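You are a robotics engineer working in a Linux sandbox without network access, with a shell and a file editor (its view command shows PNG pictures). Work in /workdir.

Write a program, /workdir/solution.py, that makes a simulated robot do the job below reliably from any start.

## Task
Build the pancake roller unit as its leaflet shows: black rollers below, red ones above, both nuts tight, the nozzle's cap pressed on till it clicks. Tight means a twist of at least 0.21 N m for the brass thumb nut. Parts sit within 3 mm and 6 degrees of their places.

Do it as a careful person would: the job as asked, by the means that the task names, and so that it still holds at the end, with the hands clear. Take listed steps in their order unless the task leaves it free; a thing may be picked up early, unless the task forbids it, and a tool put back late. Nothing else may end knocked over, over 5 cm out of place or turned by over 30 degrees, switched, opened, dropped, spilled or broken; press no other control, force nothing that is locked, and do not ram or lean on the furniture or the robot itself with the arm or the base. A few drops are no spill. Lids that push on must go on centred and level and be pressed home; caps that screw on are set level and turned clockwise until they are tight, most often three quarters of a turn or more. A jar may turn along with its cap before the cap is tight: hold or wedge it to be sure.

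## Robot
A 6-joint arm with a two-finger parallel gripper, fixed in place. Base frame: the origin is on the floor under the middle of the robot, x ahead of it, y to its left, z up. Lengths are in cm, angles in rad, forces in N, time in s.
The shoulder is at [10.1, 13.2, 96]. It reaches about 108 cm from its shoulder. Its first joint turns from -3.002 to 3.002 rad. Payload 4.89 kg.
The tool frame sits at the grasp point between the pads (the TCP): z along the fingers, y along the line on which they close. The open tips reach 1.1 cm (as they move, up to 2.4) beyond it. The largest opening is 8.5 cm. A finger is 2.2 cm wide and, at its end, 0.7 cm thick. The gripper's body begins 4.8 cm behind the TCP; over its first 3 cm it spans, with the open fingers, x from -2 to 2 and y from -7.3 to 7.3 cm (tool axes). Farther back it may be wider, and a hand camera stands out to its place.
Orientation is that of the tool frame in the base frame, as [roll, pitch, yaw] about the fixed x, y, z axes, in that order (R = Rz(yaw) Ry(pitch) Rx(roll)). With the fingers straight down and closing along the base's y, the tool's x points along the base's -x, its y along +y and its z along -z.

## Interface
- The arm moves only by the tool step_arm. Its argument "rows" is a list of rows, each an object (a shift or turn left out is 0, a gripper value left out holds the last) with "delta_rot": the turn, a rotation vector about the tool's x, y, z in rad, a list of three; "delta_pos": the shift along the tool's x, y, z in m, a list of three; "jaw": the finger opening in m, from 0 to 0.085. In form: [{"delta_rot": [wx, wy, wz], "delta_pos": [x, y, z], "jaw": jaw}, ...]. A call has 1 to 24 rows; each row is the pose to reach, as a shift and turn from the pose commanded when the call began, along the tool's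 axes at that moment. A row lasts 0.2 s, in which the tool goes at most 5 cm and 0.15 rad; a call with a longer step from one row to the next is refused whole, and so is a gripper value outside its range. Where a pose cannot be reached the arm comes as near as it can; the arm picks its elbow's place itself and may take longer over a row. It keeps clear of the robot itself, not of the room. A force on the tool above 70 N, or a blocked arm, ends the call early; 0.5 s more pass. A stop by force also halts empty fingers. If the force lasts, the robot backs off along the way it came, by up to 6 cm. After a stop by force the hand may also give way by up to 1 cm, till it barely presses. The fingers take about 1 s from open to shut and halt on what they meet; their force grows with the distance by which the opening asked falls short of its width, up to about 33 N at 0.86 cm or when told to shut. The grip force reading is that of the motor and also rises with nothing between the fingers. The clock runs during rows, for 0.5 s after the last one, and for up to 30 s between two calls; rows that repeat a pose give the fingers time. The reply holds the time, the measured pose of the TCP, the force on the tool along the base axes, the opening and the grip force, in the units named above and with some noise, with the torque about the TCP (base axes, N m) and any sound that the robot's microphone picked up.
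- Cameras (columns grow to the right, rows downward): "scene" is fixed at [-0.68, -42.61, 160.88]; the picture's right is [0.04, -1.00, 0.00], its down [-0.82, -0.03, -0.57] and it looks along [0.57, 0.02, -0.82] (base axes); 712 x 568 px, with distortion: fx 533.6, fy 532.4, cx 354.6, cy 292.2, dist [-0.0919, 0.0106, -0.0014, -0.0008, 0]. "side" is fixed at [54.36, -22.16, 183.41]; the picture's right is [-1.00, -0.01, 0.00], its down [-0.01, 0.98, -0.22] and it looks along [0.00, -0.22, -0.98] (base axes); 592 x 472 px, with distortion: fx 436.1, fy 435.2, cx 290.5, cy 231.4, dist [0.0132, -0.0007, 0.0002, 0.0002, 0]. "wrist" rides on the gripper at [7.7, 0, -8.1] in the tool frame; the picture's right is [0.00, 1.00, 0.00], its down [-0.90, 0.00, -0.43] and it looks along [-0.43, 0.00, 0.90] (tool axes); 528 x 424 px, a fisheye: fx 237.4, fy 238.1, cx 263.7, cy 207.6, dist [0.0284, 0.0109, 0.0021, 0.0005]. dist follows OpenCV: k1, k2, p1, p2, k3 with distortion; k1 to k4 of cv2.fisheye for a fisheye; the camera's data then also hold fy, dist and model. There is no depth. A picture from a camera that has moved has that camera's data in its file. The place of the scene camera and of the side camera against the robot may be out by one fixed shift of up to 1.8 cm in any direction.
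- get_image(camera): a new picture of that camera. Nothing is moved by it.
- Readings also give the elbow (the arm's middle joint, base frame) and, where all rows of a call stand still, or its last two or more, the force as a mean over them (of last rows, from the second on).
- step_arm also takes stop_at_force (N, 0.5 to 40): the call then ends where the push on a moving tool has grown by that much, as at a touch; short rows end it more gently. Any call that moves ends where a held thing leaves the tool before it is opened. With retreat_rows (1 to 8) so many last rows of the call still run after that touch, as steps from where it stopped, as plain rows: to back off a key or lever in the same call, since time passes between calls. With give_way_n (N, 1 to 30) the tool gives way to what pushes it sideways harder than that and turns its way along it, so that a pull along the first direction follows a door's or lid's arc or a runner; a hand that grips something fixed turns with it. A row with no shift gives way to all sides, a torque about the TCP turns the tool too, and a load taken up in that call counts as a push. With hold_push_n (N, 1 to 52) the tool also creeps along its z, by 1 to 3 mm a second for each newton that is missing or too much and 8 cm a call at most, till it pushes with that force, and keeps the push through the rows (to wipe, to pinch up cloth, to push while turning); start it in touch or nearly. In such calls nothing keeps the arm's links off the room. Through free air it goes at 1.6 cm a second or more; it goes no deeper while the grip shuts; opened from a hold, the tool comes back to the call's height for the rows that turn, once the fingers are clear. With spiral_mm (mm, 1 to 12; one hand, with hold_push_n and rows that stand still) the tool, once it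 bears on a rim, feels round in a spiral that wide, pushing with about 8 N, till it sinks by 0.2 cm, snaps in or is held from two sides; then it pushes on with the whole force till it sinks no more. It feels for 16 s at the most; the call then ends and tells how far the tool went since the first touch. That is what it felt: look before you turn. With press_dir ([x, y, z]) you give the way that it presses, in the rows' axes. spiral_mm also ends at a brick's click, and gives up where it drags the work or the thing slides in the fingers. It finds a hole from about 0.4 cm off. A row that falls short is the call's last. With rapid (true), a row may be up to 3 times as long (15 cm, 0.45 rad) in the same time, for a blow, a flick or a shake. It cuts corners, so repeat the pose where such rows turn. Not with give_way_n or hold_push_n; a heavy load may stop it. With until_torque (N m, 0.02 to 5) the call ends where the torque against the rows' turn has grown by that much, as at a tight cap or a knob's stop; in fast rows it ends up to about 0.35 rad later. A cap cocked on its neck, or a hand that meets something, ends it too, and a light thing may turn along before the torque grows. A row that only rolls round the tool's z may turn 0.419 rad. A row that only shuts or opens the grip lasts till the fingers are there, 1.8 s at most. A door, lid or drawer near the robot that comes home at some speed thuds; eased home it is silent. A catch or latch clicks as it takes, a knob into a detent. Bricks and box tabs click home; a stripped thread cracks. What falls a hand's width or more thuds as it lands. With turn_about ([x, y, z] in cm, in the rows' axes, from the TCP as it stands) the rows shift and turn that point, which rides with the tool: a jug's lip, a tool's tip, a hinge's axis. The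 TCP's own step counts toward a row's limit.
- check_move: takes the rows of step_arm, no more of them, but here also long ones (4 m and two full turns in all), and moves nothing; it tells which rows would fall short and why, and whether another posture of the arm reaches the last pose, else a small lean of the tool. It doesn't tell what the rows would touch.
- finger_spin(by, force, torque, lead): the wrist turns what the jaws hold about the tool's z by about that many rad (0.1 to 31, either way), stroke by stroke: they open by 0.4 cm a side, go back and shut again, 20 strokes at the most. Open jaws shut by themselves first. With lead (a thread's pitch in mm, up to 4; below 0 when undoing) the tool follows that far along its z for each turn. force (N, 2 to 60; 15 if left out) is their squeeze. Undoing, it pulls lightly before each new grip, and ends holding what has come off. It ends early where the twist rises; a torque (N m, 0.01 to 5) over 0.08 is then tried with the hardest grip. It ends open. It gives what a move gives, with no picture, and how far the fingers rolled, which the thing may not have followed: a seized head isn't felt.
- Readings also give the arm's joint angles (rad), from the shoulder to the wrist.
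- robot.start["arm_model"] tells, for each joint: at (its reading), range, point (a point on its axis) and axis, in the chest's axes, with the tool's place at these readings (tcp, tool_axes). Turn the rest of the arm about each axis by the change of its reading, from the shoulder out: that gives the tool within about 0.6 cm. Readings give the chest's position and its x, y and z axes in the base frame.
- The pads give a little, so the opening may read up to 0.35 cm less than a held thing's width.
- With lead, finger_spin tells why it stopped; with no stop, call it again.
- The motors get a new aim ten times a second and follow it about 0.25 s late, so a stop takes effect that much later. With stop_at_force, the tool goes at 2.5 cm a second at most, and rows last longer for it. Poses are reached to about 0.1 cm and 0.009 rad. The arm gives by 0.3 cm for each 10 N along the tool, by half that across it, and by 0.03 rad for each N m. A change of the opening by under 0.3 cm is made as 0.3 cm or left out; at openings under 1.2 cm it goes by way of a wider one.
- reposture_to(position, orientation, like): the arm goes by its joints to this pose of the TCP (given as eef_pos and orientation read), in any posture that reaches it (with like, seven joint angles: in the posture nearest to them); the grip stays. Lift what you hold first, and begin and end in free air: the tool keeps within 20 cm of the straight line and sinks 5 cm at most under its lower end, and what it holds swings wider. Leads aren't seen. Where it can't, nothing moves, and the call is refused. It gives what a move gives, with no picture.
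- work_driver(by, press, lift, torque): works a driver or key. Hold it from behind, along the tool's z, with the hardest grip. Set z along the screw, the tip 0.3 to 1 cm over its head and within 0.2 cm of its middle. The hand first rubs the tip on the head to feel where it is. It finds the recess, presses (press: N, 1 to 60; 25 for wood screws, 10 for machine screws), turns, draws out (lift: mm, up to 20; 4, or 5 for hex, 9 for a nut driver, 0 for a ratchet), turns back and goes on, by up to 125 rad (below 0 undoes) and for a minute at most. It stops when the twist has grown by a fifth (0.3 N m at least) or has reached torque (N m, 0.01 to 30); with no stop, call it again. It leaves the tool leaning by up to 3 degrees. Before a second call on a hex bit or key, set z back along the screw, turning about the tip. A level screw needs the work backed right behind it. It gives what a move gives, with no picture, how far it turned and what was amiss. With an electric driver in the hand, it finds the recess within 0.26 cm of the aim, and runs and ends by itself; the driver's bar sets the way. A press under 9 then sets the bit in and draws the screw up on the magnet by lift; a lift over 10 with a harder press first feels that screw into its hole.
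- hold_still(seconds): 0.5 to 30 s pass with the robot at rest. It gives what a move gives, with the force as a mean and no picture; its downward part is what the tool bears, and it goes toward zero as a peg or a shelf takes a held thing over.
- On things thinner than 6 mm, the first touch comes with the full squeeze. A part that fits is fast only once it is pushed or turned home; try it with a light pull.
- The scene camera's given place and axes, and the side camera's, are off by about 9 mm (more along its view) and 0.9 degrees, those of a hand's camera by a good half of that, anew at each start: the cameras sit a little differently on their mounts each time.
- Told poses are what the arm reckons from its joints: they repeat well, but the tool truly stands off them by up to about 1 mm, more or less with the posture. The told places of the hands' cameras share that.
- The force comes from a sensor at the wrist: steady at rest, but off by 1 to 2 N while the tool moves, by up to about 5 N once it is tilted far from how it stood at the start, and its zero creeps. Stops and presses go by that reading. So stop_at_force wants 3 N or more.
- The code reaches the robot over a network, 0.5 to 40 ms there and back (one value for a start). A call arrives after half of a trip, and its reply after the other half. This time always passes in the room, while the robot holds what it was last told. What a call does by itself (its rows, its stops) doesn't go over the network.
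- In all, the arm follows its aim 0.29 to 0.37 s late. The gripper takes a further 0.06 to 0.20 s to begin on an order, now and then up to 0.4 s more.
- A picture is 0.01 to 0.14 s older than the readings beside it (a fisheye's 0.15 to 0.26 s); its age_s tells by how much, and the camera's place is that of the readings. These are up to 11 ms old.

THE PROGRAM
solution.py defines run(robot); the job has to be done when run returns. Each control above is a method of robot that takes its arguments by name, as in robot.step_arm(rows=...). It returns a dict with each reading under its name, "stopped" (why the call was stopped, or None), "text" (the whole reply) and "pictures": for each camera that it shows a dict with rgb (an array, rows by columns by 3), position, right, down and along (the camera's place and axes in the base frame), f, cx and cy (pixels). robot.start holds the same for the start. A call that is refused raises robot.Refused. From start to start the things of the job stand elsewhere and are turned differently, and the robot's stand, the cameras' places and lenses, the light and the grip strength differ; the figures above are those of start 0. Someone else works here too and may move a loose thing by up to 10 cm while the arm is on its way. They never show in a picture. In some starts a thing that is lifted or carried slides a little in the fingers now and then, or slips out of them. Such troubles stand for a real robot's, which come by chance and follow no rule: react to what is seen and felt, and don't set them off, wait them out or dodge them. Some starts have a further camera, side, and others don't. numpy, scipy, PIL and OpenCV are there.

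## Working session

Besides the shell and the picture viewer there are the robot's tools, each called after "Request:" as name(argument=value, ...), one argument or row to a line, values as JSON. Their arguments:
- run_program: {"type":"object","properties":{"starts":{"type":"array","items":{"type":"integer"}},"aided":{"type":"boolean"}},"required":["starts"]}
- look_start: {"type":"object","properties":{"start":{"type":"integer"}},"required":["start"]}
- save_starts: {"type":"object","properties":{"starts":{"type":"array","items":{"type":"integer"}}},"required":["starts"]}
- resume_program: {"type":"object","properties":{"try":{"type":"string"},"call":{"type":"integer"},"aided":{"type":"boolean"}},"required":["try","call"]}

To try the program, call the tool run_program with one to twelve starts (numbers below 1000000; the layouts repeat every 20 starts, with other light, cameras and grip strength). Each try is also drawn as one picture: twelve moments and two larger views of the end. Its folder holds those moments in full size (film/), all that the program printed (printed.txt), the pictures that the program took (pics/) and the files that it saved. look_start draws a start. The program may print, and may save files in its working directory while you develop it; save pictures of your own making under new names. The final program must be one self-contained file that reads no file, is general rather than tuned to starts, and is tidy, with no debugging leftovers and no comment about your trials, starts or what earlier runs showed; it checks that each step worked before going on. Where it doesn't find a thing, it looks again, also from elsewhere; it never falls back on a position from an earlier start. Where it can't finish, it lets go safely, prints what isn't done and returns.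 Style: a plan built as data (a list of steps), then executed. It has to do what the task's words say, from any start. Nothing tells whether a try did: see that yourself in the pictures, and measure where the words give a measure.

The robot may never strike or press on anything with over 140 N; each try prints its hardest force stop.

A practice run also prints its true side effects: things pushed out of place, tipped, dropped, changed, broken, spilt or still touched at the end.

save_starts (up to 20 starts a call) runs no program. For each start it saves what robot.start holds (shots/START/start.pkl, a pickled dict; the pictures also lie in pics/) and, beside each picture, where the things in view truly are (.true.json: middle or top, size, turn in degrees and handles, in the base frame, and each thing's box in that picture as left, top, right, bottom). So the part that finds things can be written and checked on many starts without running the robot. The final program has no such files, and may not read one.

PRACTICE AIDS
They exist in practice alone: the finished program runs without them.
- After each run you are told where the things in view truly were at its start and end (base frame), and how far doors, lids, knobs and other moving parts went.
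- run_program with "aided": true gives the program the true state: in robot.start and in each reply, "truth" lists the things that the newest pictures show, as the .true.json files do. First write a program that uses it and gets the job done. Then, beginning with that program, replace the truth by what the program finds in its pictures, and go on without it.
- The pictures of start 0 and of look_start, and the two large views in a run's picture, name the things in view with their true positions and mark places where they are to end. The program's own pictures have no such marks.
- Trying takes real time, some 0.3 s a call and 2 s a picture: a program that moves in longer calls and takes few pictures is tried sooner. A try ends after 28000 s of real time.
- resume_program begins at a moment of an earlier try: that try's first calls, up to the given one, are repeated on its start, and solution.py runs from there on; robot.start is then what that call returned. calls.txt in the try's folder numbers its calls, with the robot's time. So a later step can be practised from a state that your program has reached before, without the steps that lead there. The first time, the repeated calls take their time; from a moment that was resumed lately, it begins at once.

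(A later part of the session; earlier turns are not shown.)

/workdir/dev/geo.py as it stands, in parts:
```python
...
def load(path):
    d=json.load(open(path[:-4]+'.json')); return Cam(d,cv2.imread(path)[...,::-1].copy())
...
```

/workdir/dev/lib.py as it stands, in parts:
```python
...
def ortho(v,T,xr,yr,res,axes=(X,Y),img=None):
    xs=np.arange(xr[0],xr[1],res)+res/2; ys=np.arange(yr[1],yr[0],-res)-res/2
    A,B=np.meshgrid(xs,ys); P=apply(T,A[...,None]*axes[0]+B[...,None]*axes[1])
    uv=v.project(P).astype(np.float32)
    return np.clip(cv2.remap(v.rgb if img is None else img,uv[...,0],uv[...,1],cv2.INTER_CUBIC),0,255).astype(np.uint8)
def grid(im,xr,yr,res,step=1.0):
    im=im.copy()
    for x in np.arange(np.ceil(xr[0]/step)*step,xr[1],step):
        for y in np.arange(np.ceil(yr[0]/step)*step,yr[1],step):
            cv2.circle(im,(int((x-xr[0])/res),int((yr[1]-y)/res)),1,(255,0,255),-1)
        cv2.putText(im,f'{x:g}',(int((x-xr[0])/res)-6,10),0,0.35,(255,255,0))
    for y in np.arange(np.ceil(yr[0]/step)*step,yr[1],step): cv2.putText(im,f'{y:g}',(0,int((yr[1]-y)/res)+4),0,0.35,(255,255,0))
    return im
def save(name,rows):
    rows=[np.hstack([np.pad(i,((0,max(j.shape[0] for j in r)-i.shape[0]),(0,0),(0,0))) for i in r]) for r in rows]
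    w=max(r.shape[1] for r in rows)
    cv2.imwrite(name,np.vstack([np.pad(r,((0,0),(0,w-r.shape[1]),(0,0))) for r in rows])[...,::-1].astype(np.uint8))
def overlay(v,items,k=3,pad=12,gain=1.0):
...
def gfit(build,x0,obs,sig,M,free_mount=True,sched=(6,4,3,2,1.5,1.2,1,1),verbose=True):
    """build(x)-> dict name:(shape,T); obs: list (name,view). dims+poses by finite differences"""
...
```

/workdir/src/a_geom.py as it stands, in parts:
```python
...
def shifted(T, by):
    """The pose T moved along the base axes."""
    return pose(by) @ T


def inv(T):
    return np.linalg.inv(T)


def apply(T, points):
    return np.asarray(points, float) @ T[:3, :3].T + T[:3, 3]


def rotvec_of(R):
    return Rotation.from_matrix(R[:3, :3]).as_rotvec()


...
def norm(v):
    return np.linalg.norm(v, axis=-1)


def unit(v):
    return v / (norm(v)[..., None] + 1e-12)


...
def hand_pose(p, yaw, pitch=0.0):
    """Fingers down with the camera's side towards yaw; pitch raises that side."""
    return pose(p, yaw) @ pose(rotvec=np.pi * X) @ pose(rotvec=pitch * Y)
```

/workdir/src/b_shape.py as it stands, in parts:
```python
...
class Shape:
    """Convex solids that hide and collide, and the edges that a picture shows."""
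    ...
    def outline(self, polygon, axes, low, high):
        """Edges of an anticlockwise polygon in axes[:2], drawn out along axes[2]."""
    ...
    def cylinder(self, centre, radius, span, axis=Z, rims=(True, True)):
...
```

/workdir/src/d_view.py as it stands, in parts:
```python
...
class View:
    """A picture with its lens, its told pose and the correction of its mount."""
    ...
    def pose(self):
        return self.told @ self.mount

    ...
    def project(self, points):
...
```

View /tmp/a.png

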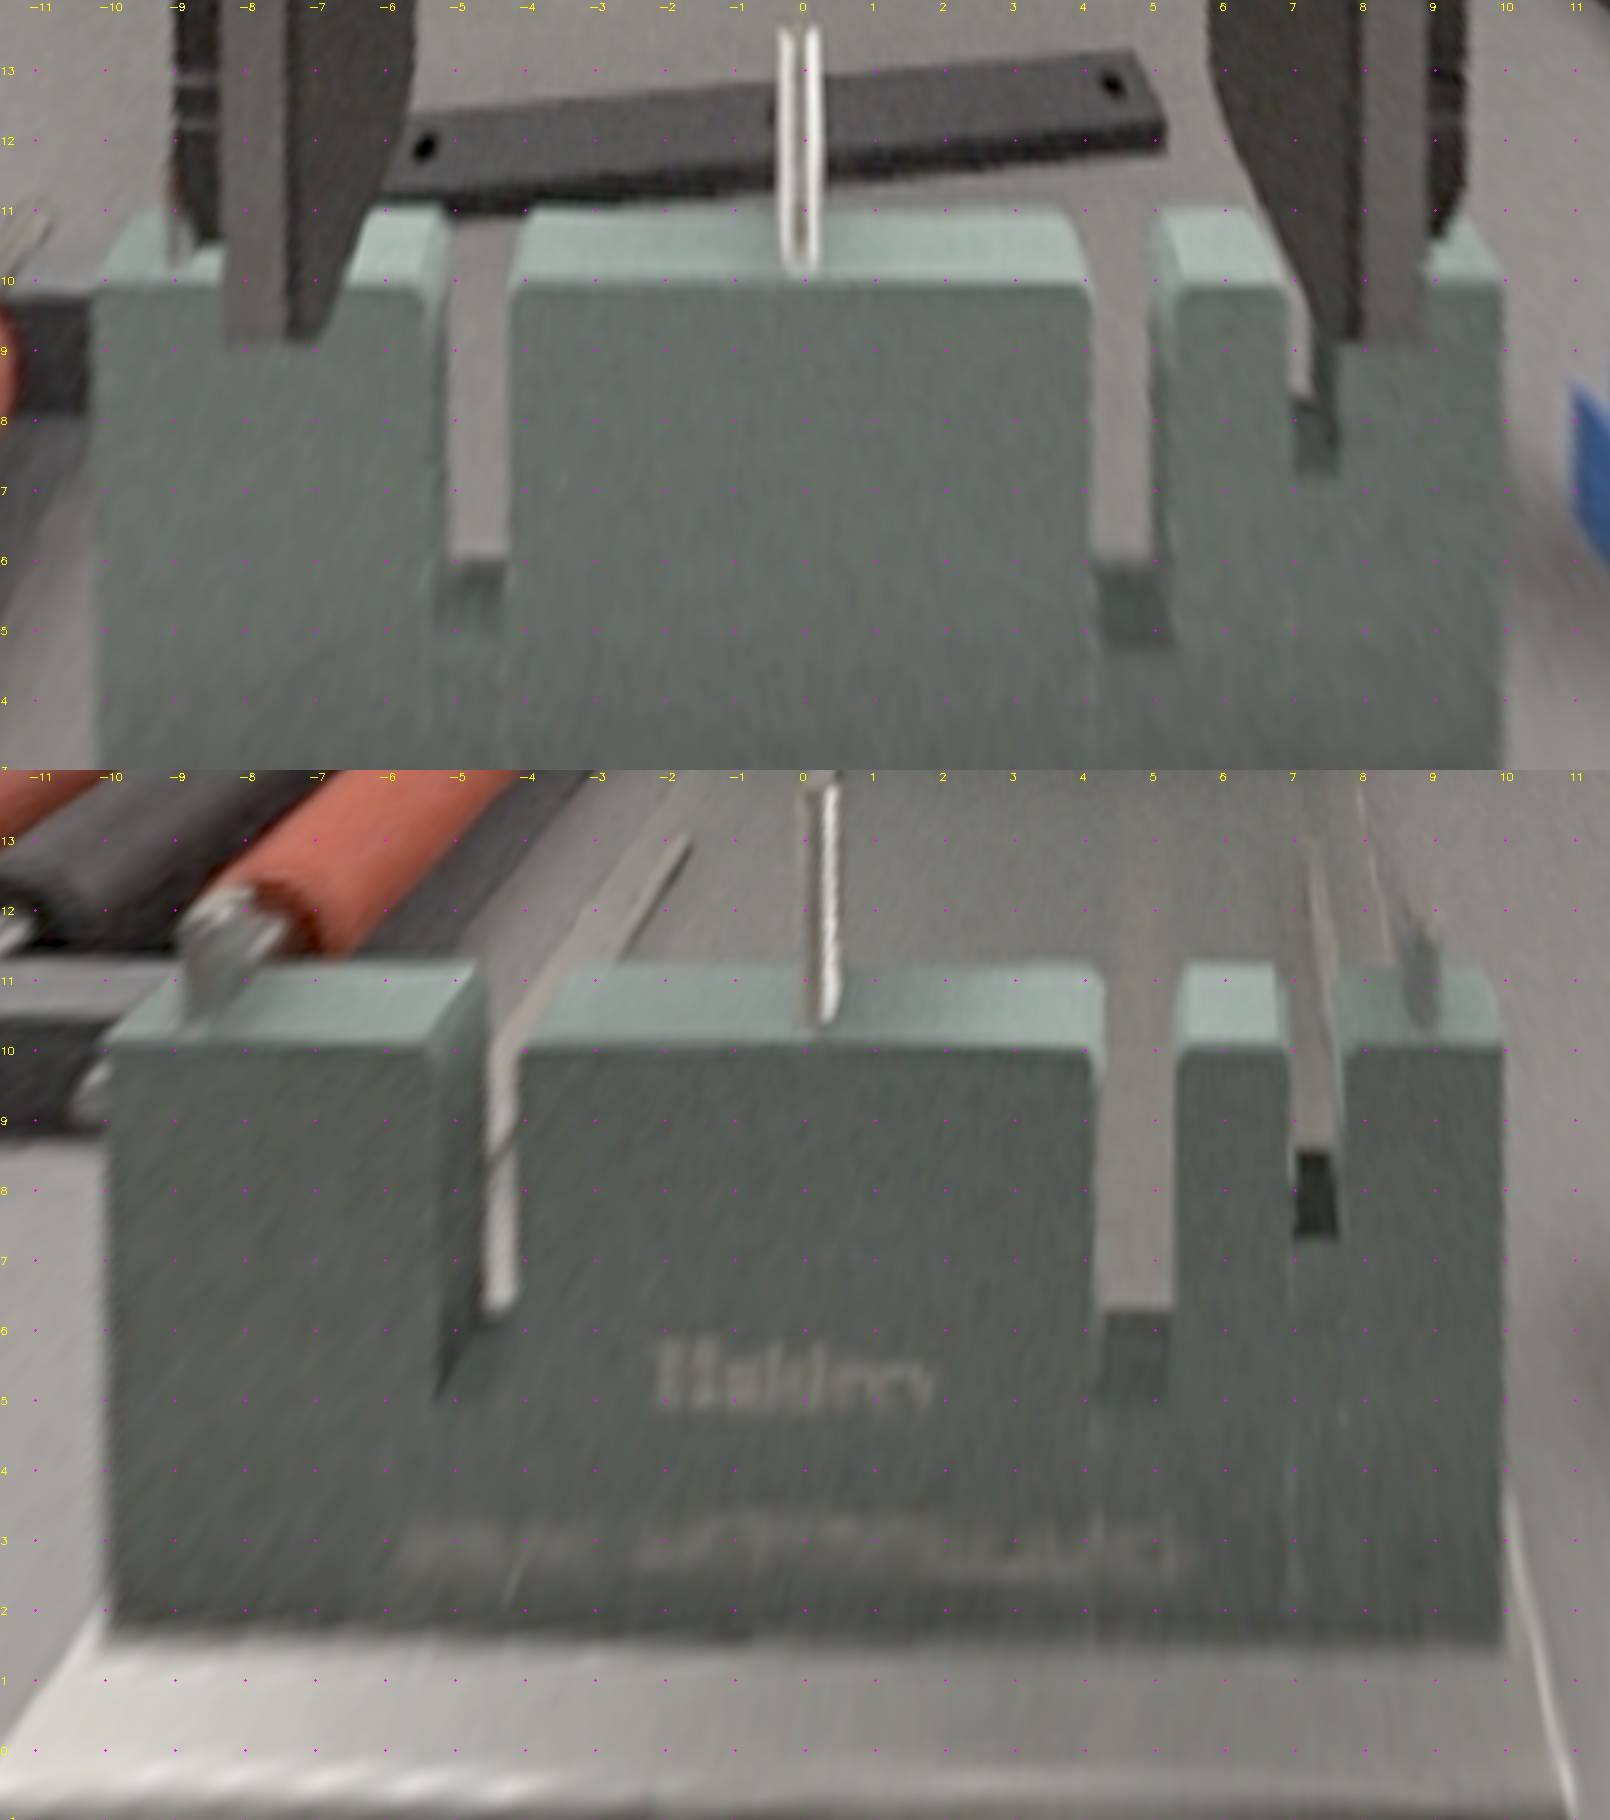

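```bash
cd /workdir/dev; cat > cal3.py <<'E'
from lib import *
L=pickle.load(open('../runs/003_start0/log.pkl','rb'))
M=np.load('M0.npy'); V=[View(c,M) for t,c,o in L]
fing=Shape().box((-1.3,1.3),(4.1,7.5),(-5,1.4)).box((-1.3,1.3),(-7.5,-4.1),(-5,1.4)).box((-2,2),(-7.3,7.3),(-8,-3))
for v,l in zip(V,L):
    o=l[2]; v.hand=pose(o['eef_pos'],rotvec=Rotation.from_euler('xyz',o['orientation']).as_rotvec()); v.blockers=[(fing,v.hand,0.1)]
P=dict(x=64.7,y=-44.9,yaw=np.radians(-135),hl=10.01,top=10,yi=5.7,yo=6.7,sx=4.7,sw=.57,sb=4.85,wx=7.3,ww=.35,wb=7.3,base=1.2,bx=10.81,by=7.5,stud=13.2,rs=.3,px=9.,rp=.28,pin=11.,ridge=9.,rw=.2,rl=3.,rh=1.7)
def frame(x):
    d=dict(zip(P,x)); s=Shape(.45); c=.15; t=d['top']
    poly=[(-d['hl'],d['base']),(d['hl'],d['base']),(d['hl'],t)]
    xs=[d['hl']]
    for m,w,b in ((d['wx'],d['ww'],d['wb']),(d['sx'],d['sw'],d['sb']),(-d['sx'],d['sw'],d['sb'])):
        poly+=[(m+w+c,t),(m+w,t-2*c),(m+w,b),(m-w,b),(m-w,t-2*c),(m-w-c,t)]
        for y in ((d['yi'],d['yo']),(-d['yo'],-d['yi'])):
            s.box((m+w,xs[-1]),y,(0,t),False); s.box((m-w-.1,m+w+.1),y,(0,b),False)
        xs.append(m-w)
    poly+=[(-d['hl'],t)]
    for y in ((d['yi'],d['yo']),(-d['yo'],-d['yi'])):
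        s.box((-d['hl'],xs[-1]),y,(0,t),False); s.outline(poly,(X,Z,Y),*y); ym=np.mean(y)
        s.cylinder((0,ym,0),d['rs'],(t,d['stud']),rims=(0,1))
        for k in(-1,1): s.cylinder((k*d['px'],ym,0),d['rp'],(t,d['pin']),rims=(0,1))
    s.box((-d['bx'],d['bx']),(-d['by'],d['by']),(0,d['base']))
    for k in (-1,1): s.box((k*d['ridge']-d['rw'],k*d['ridge']+d['rw']),(-d['rl'],d['rl']),(d['base'],d['rh']))
    return dict(f=(s,pose((d['x'],d['y'],74),d['yaw'])))
if __name__=='__main__':
    obs=[('f',V[i]) for i in range(16)]
    x=gfit(frame,list(P.values()),obs,[1]*len(P),M,sched=(3,2.5,2,1.5,1.5,1,1,1))
    print({k:round(float(v),3) for k,v in zip(P,x)}); np.save('M1.npy',M)
    B=frame(x); ims=[overlay(V[i],[B['f']],3,gain=1.4) for i in (1,6,10)]
    save('/tmp/a.png',[ims[:1],ims[1:]])
E
python3 cal3.py
```

```text
[('f', 0.27), ('f', 0.25), ('f', 0.31), ('f', 0.32), ('f', 0.32), ('f', 0.32), ('f', 0.42), ('f', 0.36), ('f', 0.42), ('f', 0.47), ('f', 0.29), ('f', 0.27), ('f', 0.27), ('f', 0.26), ('f', 0.3), ('f', 0.42)]
mount [ 0.506  0.204 -0.748] [ 0.0029 -0.0089  0.0119]
{'x': 64.766, 'y': -44.87, 'yaw': -2.356, 'hl': 10.172, 'top': 9.954, 'yi': 5.808, 'yo': 6.588, 'sx': 4.799, 'sw': 0.584, 'sb': 4.616, 'wx': 7.447, 'ww': 0.368, 'wb': 7.108, 'base': 1.117, 'bx': 10.732, 'by': 7.339, 'stud': 13.238, 'rs': 0.305, 'px': 9.095, 'rp': 0.3, 'pin': 11.343, 'ridge': 8.957, 'rw': 0.263, 'rl': 2.894, 'rh': 1.637}
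```

View /tmp/a.png

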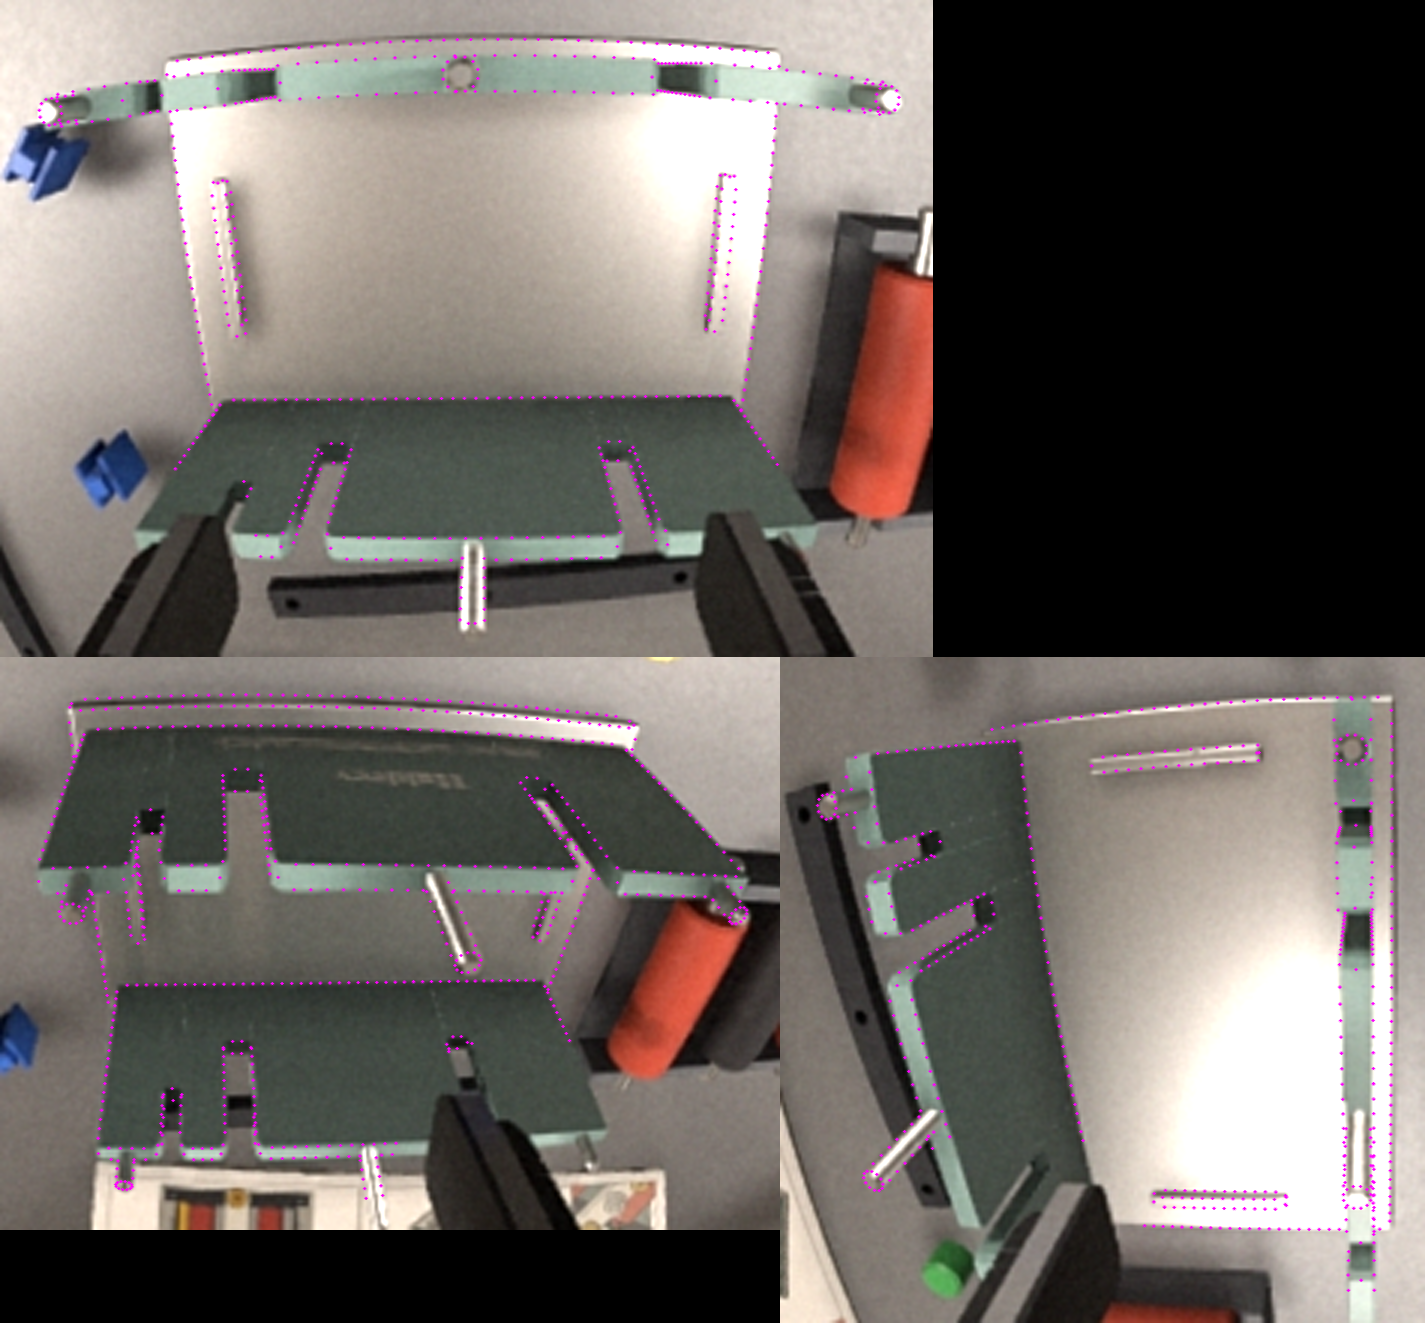

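```bash
cd /workdir/dev; cat > e3.py <<'E'
import pickle
class Arm:
    def __init__(s,robot):
        s.r=robot; s.take(robot.start); s.aim=s.T.copy()
    def take(s,o):
        s.o=o; s.T=pose(o['eef_pos'],rotvec=Rotation.from_euler('xyz',o['orientation']).as_rotvec()); return o
    def move(s,T,jaw=None,step=4.5,hold=0,**kw):
        while True:
            D=inv(s.aim)@T; dp=D[:3,3]; dr=rotvec_of(D)
            n=max(1,int(np.ceil(max(norm(dp)/step,norm(dr)/0.14))))
            m=min(n,24-hold)
            rows=[{'delta_pos':list(dp*(i+1)/n/100),'delta_rot':list(dr*(i+1)/n)} for i in range(m)]
            if jaw is not None:
                for r in rows: r['jaw']=jaw/100
            rows+=[rows[-1]]*hold
            o=s.take(s.r.step_arm(rows=rows,**kw))
            s.aim=s.aim@pose(dp*m/n,rotvec=dr*m/n)
            if o['stopped'] or 'out of reach' in o['text']: print('STOP',o['text']); s.aim=s.T.copy(); return o
            if m==n: return o
    def err(s,T): return np.r_[(s.T[:3,3]-T[:3,3])*10,rotvec_of(s.T@inv(T))*1000].round(1)
def run(robot):
    a=Arm(robot); log=[]
    def shot(tag,cam='wrist'):
        o=robot.get_image(camera=cam); log.append((tag,o['pictures'][cam],{k:v for k,v in a.o.items() if k!='pictures'}))
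    T=hand_pose((45,-50,95),2.6); a.move(T); print('arrive',a.err(T))
    for k in range(2): a.move(T,hold=2); print('hold',a.err(T))
    for k in range(4):
        a.move(a.aim@inv(a.T)@T,hold=1); print('corr',a.err(T),'vs aim',a.err(a.aim))
    for k in range(6):
        a.move(shifted(a.aim,[0.03,0,0])); print('x+.3',a.err(T),'vs aim',a.err(a.aim))
    for k in range(6):
        a.move(shifted(a.aim,[-0.03,0,0])); print('x-.3',a.err(T),'vs aim',a.err(a.aim))
    for k in (1,1,1,1,-1,-1,-1,-1):
        a.move(a.aim@pose(yaw=0.002*k)); print('yaw',k,a.err(T),'vs aim',a.err(a.aim))
    for k in range(6):
        a.move(shifted(a.aim,[0,0,-1]),step=.3); print('down',a.err(a.aim),a.o['force'])
    T=hand_pose((53,-72,80),np.radians(150)); a.move(shifted(T,[0,0,12])); a.move(T)
    for j in (8.5,6,4.5,3.5,2.5,1.5,0):
        a.move(T,jaw=j,hold=5); shot('jaw'); print(j,a.o['grip_width'],a.o['grasp_force'])
    a.move(shifted(T,[0,0,-3]))
    o=a.move(shifted(T,[0,0,-6.5]),step=.15,stop_at_force=3); print(o['text'])
    a.move(shifted(a.T,[0,0,1]),jaw=3,hold=5)
    o=a.move(shifted(T,[0,0,-6.5]),step=.1,stop_at_force=3); print(o['text'])
    a.move(shifted(a.T,[0,0,1]),jaw=6,hold=5)
    o=a.move(shifted(T,[0,0,-6.5]),step=.1,stop_at_force=3); print(o['text'])
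    a.move(shifted(T,[0,0,18]),jaw=8.5)
    def side(tag,P,yaw,tilt,dist):
        H=hand_pose((0,0,0),np.radians(yaw),-tilt); d=H[:3,:3]@unit(np.array([-.15,0,1]))
        H[:3,3]=np.array(P)-d*dist-H[:3,:3]@[7.7,0,-8.1]
        up=H.copy(); up[2,3]=98; a.move(up); a.move(H,hold=2); shot(tag); a.move(up)
    side('nozzle',(44.8,-63.2,76.4),200,.7,14)
    side('nozzle',(44.8,-63.2,76.4),160,.7,14)
    side('spacer',(28,-62.9,75.6),134,.7,14)
    side('spacer',(28,-62.9,75.6),224,.7,14)
    side('nut',(61.5,-24.4,75),150,.7,14)
    side('pan',(77.5,-13.5,75),158,.7,17)
    for yaw in (135,225):
        a.move(hand_pose((5,-45,135),np.radians(yaw)) if 0 else hand_pose((30,-42,118),np.radians(yaw)),hold=2,jaw=2.5); shot('hand','scene'); shot('hand','side')
    pickle.dump(log,open('log.pkl','wb'))
E
cat ../src/a_geom.py e3.py > ../solution.py
```

```text
(no output)
```

Request:
run_program(
  starts=[0],
)

```text
start 0: the program ran to its end; ended at 110 s after 86 calls; force stops 0; side effects: none; picture: runs/004_start0/film.png
truly, at the start (base frame, cm): roller frame middle [64.7, -44.9, 80.6], turned -135.0 degrees; crumb pan middle [77.5, -13.5, 74.9], turned -112.0 degrees; black roller middle [93.3, -23.3, 76.5], turned -135.0 degrees; black roller middle [84.6, -32.1, 76.5], turned -135.0 degrees; red roller middle [80.2, -36.5, 76.5], turned -135.0 degrees; red roller middle [89.0, -27.7, 76.5], turned -135.0 degrees; blue spacer middle [58.9, -32.2, 75.6], turned -80.0 degrees; blue spacer middle [59.7, -62.3, 75.6], turned -27.0 degrees; blue spacer middle [28.0, -62.9, 75.6], turned 134.0 degrees; blue spacer middle [50.3, -53.0, 75.6], turned 96.0 degrees; yellow wiper middle [35.8, -56.4, 75.3], turned 100.0 degrees; keeper bar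 middle [76.1, -55.9, 74.5], turned -130.0 degrees; keeper bar middle [61.8, -78.9, 74.5], turned -41.0 degrees; white bridge middle [40.2, -71.6, 74.5], turned 66.0 degrees; batter nozzle middle [44.8, -63.2, 76.4], turned 53.0 degrees; brass thumb nut middle [61.5, -24.4, 74.8], turned 32.0 degrees
truly, at the end (base frame, cm): roller frame middle [64.7, -44.9, 80.6], turned -135.0 degrees; crumb pan middle [77.5, -13.5, 74.9], turned -112.0 degrees; black roller middle [93.3, -23.3, 76.5], turned -135.0 degrees; black roller middle [84.6, -32.1, 76.5], turned -135.0 degrees; red roller middle [80.2, -36.5, 76.5], turned -135.0 degrees; red roller middle [89.0, -27.7, 76.5], turned -135.0 degrees; blue spacer middle [58.9, -32.2, 75.6], turned -80.0 degrees; blue spacer middle [59.7, -62.3, 75.6], turned -27.0 degrees; blue spacer middle [28.0, -62.9, 75.6], turned 134.0 degrees; blue spacer middle [50.3, -53.0, 75.6], turned 96.0 degrees; yellow wiper middle [35.8, -56.4, 75.3], turned 100.0 degrees; keeper bar middle [76.1, -55.9, 74.5], turned -130.0 degrees; keeper bar middle [61.8, -79.0, 74.5], turned -41.0 degrees; white bridge middle [47.0, -77.5, 74.5], turned 66.0 degrees; batter nozzle middle [44.8, -63.2, 76.4], turned 53.0 degrees; brass thumb nut middle [61.5, -24.4, 74.8], turned 32.0 degrees
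tion: [0.01, 0.0, 95.99]
chest axes: [[1.0, 0.0, 0.0], [0.0, 1.0, 0.0], [0.0, 0.0, 1.0]]
stopped in row 3: the force on the tool changed by as much as was asked; the commanded pose now lies on the row's line, as far along as the tool got
STOP time: 63.0
eef_pos: [53.03, -72.03, 76.38]
orientation: [-3.14, -0.002, 2.62]
force: [-0.5, 0.0, 1.0]
torque: [0.01, -0.08, 0.01]
grip_width: 3.0
grasp_force: 0.1
joint angles: [-1.148, 1.122, 0.0, 0.81, 1.932, 1.574, -0.627]
elbow: [22.4, -34.61, 114.41]
joints allow a turn about the tool's z of: [3.665, -2.443]
chest position: [0.01, 0.0, 95.99]
chest axes: [[1.0, 0.0, 0.0], [0.0, 1.0, 0.0], [0.0, 0.0, 1.0]]
stopped in row 23: the force on the tool changed by as much as was asked; the commanded pose now lies on the row's line, as far along as the tool got
time: 63.0
eef_pos: [53.03, -72.03, 76.38]
orientation: [-3.14, -0.002, 2.62]
force: [-0.5, 0.0, 1.0]
torque: [0.01, -0.08, 0.01]
grip_width: 3.0
grasp_force: 0.1
joint angles: [-1.148, 1.122, 0.0, 0.81, 1.932, 1.574, -0.627]
elbow: [22.4, -34.61, 114.41]
joints allow a turn about the tool's z of: [3.665, -2.443]
chest position: [0.01, 0.0, 95.99]
chest axes: [[1.0, 0.0, 0.0], [0.0, 1.0, 0.0], [0.0, 0.0, 1.0]]
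stopped in row 23: the force on the tool changed by as much as was asked; the commanded pose now lies on the row's line, as far along as the tool got
STOP time: 68.8
eef_pos: [53.04, -71.98, 75.91]
orientation: [3.14, 0.005, 2.62]
force: [0.2, 0.3, 0.5]
torque: [-0.03, 0.03, 0.02]
grip_width: 5.99
grasp_force: 0.0
joint angles: [-1.15, 1.124, 0.0, 0.819, 1.946, 1.566, -0.628]
elbow: [22.29, -34.69, 114.3]
joints allow a turn about the tool's z of: [3.665, -2.443]
chest position: [0.01, 0.0, 95.99]
chest axes: [[1.0, 0.0, 0.0], [0.0, 1.0, 0.0], [0.0, 0.0, 1.0]]
stopped in row 17: the force on the tool changed by as much as was asked; the commanded pose now lies on the row's line, as far along as the tool got
time: 68.8
eef_pos: [53.04, -71.98, 75.91]
orientation: [3.14, 0.005, 2.62]
force: [0.2, 0.3, 0.5]
torque: [-0.03, 0.03, 0.02]
grip_width: 5.99
grasp_force: 0.0
joint angles: [-1.15, 1.124, 0.0, 0.819, 1.946, 1.566, -0.628]
elbow: [22.29, -34.69, 114.3]
joints allow a turn about the tool's z of: [3.665, -2.443]
chest position: [0.01, 0.0, 95.99]
chest axes: [[1.0, 0.0, 0.0], [0.0, 1.0, 0.0], [0.0, 0.0, 1.0]]
stopped in row 17: the force on the tool changed by as much as was asked; the commanded pose now lies on the row's line, as far along as the tool got
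```

```bash
cd /workdir; grep -v -e chest -e elbow -e "joint" runs/004_start0/printed.txt | cut -c1-220
```

```text
arrive [-0.1  0.  -0.5  2.1 -3.6  2. ]
hold [ 0.   0.1 -0.5  0.3 -2.5  2. ]
hold [ 0.   0.1 -0.5  0.3 -2.5  2. ]
corr [ 0.1 -0.2  0.6  0.3 -2.5  2. ] vs aim [ 0.1 -0.1  0.1  0.7 -5.1  4. ]
corr [-0.1 -0.1 -0.6 -0.5  6.1 -6. ] vs aim [ 0.  -0.2 -0.5  0.2  1.1 -2. ]
corr [-0.1  0.   0.6  0.3 -2.5  2. ] vs aim [-0.1 -0.2  0.1  0.5 -1.5  0. ]
corr [ 0.1 -0.2 -0.5  0.3 -2.5  2. ] vs aim [ 0.  -0.4 -0.4  0.9 -4.   2. ]
x+.3 [ 0.1 -0.2 -0.4  0.3 -2.5  2. ] vs aim [-0.3 -0.4 -0.3  0.9 -4.   2. ]
x+.3 [ 0.9 -0.2 -0.3  0.3 -2.5  2. ] vs aim [ 0.2 -0.4 -0.2  0.9 -4.   2. ]
x+.3 [ 0.9 -0.2 -0.2  0.3 -2.5  2. ] vs aim [-0.1 -0.4 -0.1  0.9 -4.   2. ]
x+.3 [ 0.9 -0.2 -0.2  0.3 -2.5  2. ] vs aim [-0.4 -0.4 -0.1  0.9 -4.   2. ]
x+.3 [ 2.2  0.1 -0.3  0.3 -2.5  2. ] vs aim [ 0.6 -0.1 -0.2  0.9 -4.   2. ]
x+.3 [ 2.2  0.1 -0.2  0.3 -2.5  2. ] vs aim [ 0.3 -0.1 -0.1  0.9 -4.   2. ]
x-.3 [ 2.2  0.1 -0.2  0.3 -2.5  2. ] vs aim [ 0.6 -0.1 -0.1  0.9 -4.   2. ]
x-.3 [ 1.2 -0.2 -0.2  0.3 -2.5  2. ] vs aim [-0.1 -0.4 -0.1  0.9 -4.   2. ]
x-.3 [ 1.2 -0.2 -0.2  0.3 -2.5  2. ] vs aim [ 0.2 -0.4 -0.1  0.9 -4.   2. ]
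x-.3 [ 1.2 -0.2 -0.2  0.3 -2.5  2. ] vs aim [ 0.5 -0.4 -0.1  0.9 -4.   2. ]
x-.3 [ 0.2 -0.2 -0.1  0.3 -2.5  2. ] vs aim [-0.2 -0.4 -0.   0.9 -4.   2. ]
x-.3 [ 0.2 -0.2 -0.1  0.3 -2.5  2. ] vs aim [ 0.1 -0.4 -0.   0.9 -4.   2. ]
yaw 1 [ 0.2 -0.2 -0.2  0.3 -2.5  2. ] vs aim [ 0.1 -0.4 -0.1  0.9 -4.   4. ]
yaw 1 [ 0.2 -0.2 -0.1  0.3 -2.5 -7. ] vs aim [ 0.1 -0.4 -0.   0.8 -4.  -3. ]
yaw 1 [ 0.2 -0.2 -0.1  0.3 -2.5 -7. ] vs aim [ 0.1 -0.4 -0.   0.8 -4.  -1. ]
yaw 1 [ 0.2 -0.2 -0.1  0.3 -2.5 -7. ] vs aim [ 0.1 -0.4 -0.   0.8 -4.   1. ]
yaw -1 [ 0.2 -0.2 -0.1  0.3 -2.5 -7. ] vs aim [ 0.1 -0.4 -0.   0.8 -4.  -1. ]
yaw -1 [ 0.2 -0.2 -0.1  0.3 -2.5 -7. ] vs aim [ 0.1 -0.4 -0.   0.8 -4.  -3. ]
yaw -1 [ 0.2 -0.2 -0.1  0.3 -2.5 -7. ] vs aim [ 0.1 -0.4 -0.   0.8 -4.  -5. ]
yaw -1 [ 0.2 -0.2 -0.1  0.3 -2.5  2. ] vs aim [ 0.1 -0.4 -0.   0.9 -4.   2. ]
down [-0.3 -0.3 -0.6  0.9 -4.   2. ] [-0.2, 0.2, 0.2]
down [ 0.1 -0.  -0.2  0.9 -4.   2. ] [-0.1, -0.1, 0.6]
down [ 0.2 -0.4 -0.4  0.9 -4.   2. ] [0.0, 0.3, 0.4]
down [ 0.2 -0.3 -0.1  0.9 -4.   2. ] [-0.2, 0.0, 0.2]
down [ 0.2 -0.2 -0.3  0.9 -4.   2. ] [-0.6, 0.0, 0.0]
down [ 0.1 -0.3 -0.2  0.9 -4.   2. ] [-0.4, -0.1, -0.1]
8.5 8.53 0.1
6 6.05 0.1
4.5 4.51 0.1
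3.5 3.51 0.0
2.5 2.51 0.2
1.5 1.51 0.1
0 0.0 23.8
STOP time: 56.0
eef_pos: [52.97, -72.03, 77.41]
orientation: [-3.138, -0.002, 2.62]
force: [0.0, -0.2, 1.2]
torque: [-0.05, -0.05, 0.0]
grip_width: 0.0
grasp_force: 24.0
stopped in row 3: the force on the tool changed by as much as was asked; the commanded pose now lies on the row's line, as far along as the tool got
time: 56.0
eef_pos: [52.97, -72.03, 77.41]
orientation: [-3.138, -0.002, 2.62]
force: [0.0, -0.2, 1.2]
torque: [-0.05, -0.05, 0.0]
grip_width: 0.0
grasp_force: 24.0
stopped in row 3: the force on the tool changed by as much as was asked; the commanded pose now lies on the row's line, as far along as the tool got
STOP time: 63.0
eef_pos: [53.03, -72.03, 76.38]
orientation: [-3.14, -0.002, 2.62]
force: [-0.5, 0.0, 1.0]
torque: [0.01, -0.08, 0.01]
grip_width: 3.0
grasp_force: 0.1
stopped in row 23: the force on the tool changed by as much as was asked; the commanded pose now lies on the row's line, as far along as the tool got
time: 63.0
eef_pos: [53.03, -72.03, 76.38]
orientation: [-3.14, -0.002, 2.62]
force: [-0.5, 0.0, 1.0]
torque: [0.01, -0.08, 0.01]
grip_width: 3.0
grasp_force: 0.1
stopped in row 23: the force on the tool changed by as much as was asked; the commanded pose now lies on the row's line, as far along as the tool got
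STOP time: 68.8
eef_pos: [53.04, -71.98, 75.91]
orientation: [3.14, 0.005, 2.62]
force: [0.2, 0.3, 0.5]
torque: [-0.03, 0.03, 0.02]
grip_width: 5.99
grasp_force: 0.0
stopped in row 17: the force on the tool changed by as much as was asked; the commanded pose now lies on the row's line, as far along as the tool got
time: 68.8
eef_pos: [53.04, -71.98, 75.91]
orientation: [3.14, 0.005, 2.62]
force: [0.2, 0.3, 0.5]
torque: [-0.03, 0.03, 0.02]
grip_width: 5.99
grasp_force: 0.0
stopped in row 17: the force on the tool changed by as much as was asked; the commanded pose now lies on the row's line, as far along as the tool got
```

```bash
cd /workdir/dev; cat > cal4.py <<'E'
from lib import *
L=pickle.load(open('../runs/004_start0/log.pkl','rb'))
M=np.load('M1.npy'); V=[View(c,M if c['model']=='fisheye' else None) for t,c,o in L]
for v,l in zip(V,L):
    o=l[2]; v.hand=pose(o['eef_pos'],rotvec=Rotation.from_euler('xyz',o['orientation']).as_rotvec())
g=lambda a:np.clip(255*(a/255.)**.6,0,255).astype(np.uint8)
def sidev(v,P,xr,yr,res):
    d=np.array(P)-v.eye; T=pose(P,np.arctan2(d[1],d[0])-np.pi/2)
    return grid(g(ortho(v,T,xr,yr,res,(X,Z))),xr,yr,res,.5)
if __name__=='__main__':
    print([(i,l[0]) for i,l in enumerate(L)])
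    r=[sidev(V[i],P,(-2.2,2.2),(-1,6),1/90) for i,P in ((7,(44.8,-63.2,74)),(9,(28,-62.9,74)),(10,(28,-62.9,74)),(11,(61.52,-24.37,74)))]
    r2=[cv2.resize(g(V[i].rgb[200:,130:400]),None,fx=2,fy=2,interpolation=cv2.INTER_CUBIC) for i in (0,3,6)]
    def hc(v):
        c=v.project(apply(v.hand,[2,0,-7])).astype(int); x0,y0=max(0,c[0]-130),max(0,c[1]-110)
        return cv2.resize(g(v.rgb[y0:y0+220,x0:x0+260]),None,fx=2,fy=2,interpolation=cv2.INTER_CUBIC)
    r3=[hc(V[i]) for i in (13,15,16)]
    save('/tmp/a.png',[r,r2,r3])
E
python3 cal4.py
```

```text
[(0, 'jaw'), (1, 'jaw'), (2, 'jaw'), (3, 'jaw'), (4, 'jaw'), (5, 'jaw'), (6, 'jaw'), (7, 'nozzle'), (8, 'nozzle'), (9, 'spacer'), (10, 'spacer'), (11, 'nut'), (12, 'pan'), (13, 'hand'), (14, 'hand'), (15, 'hand'), (16, 'hand')]
```

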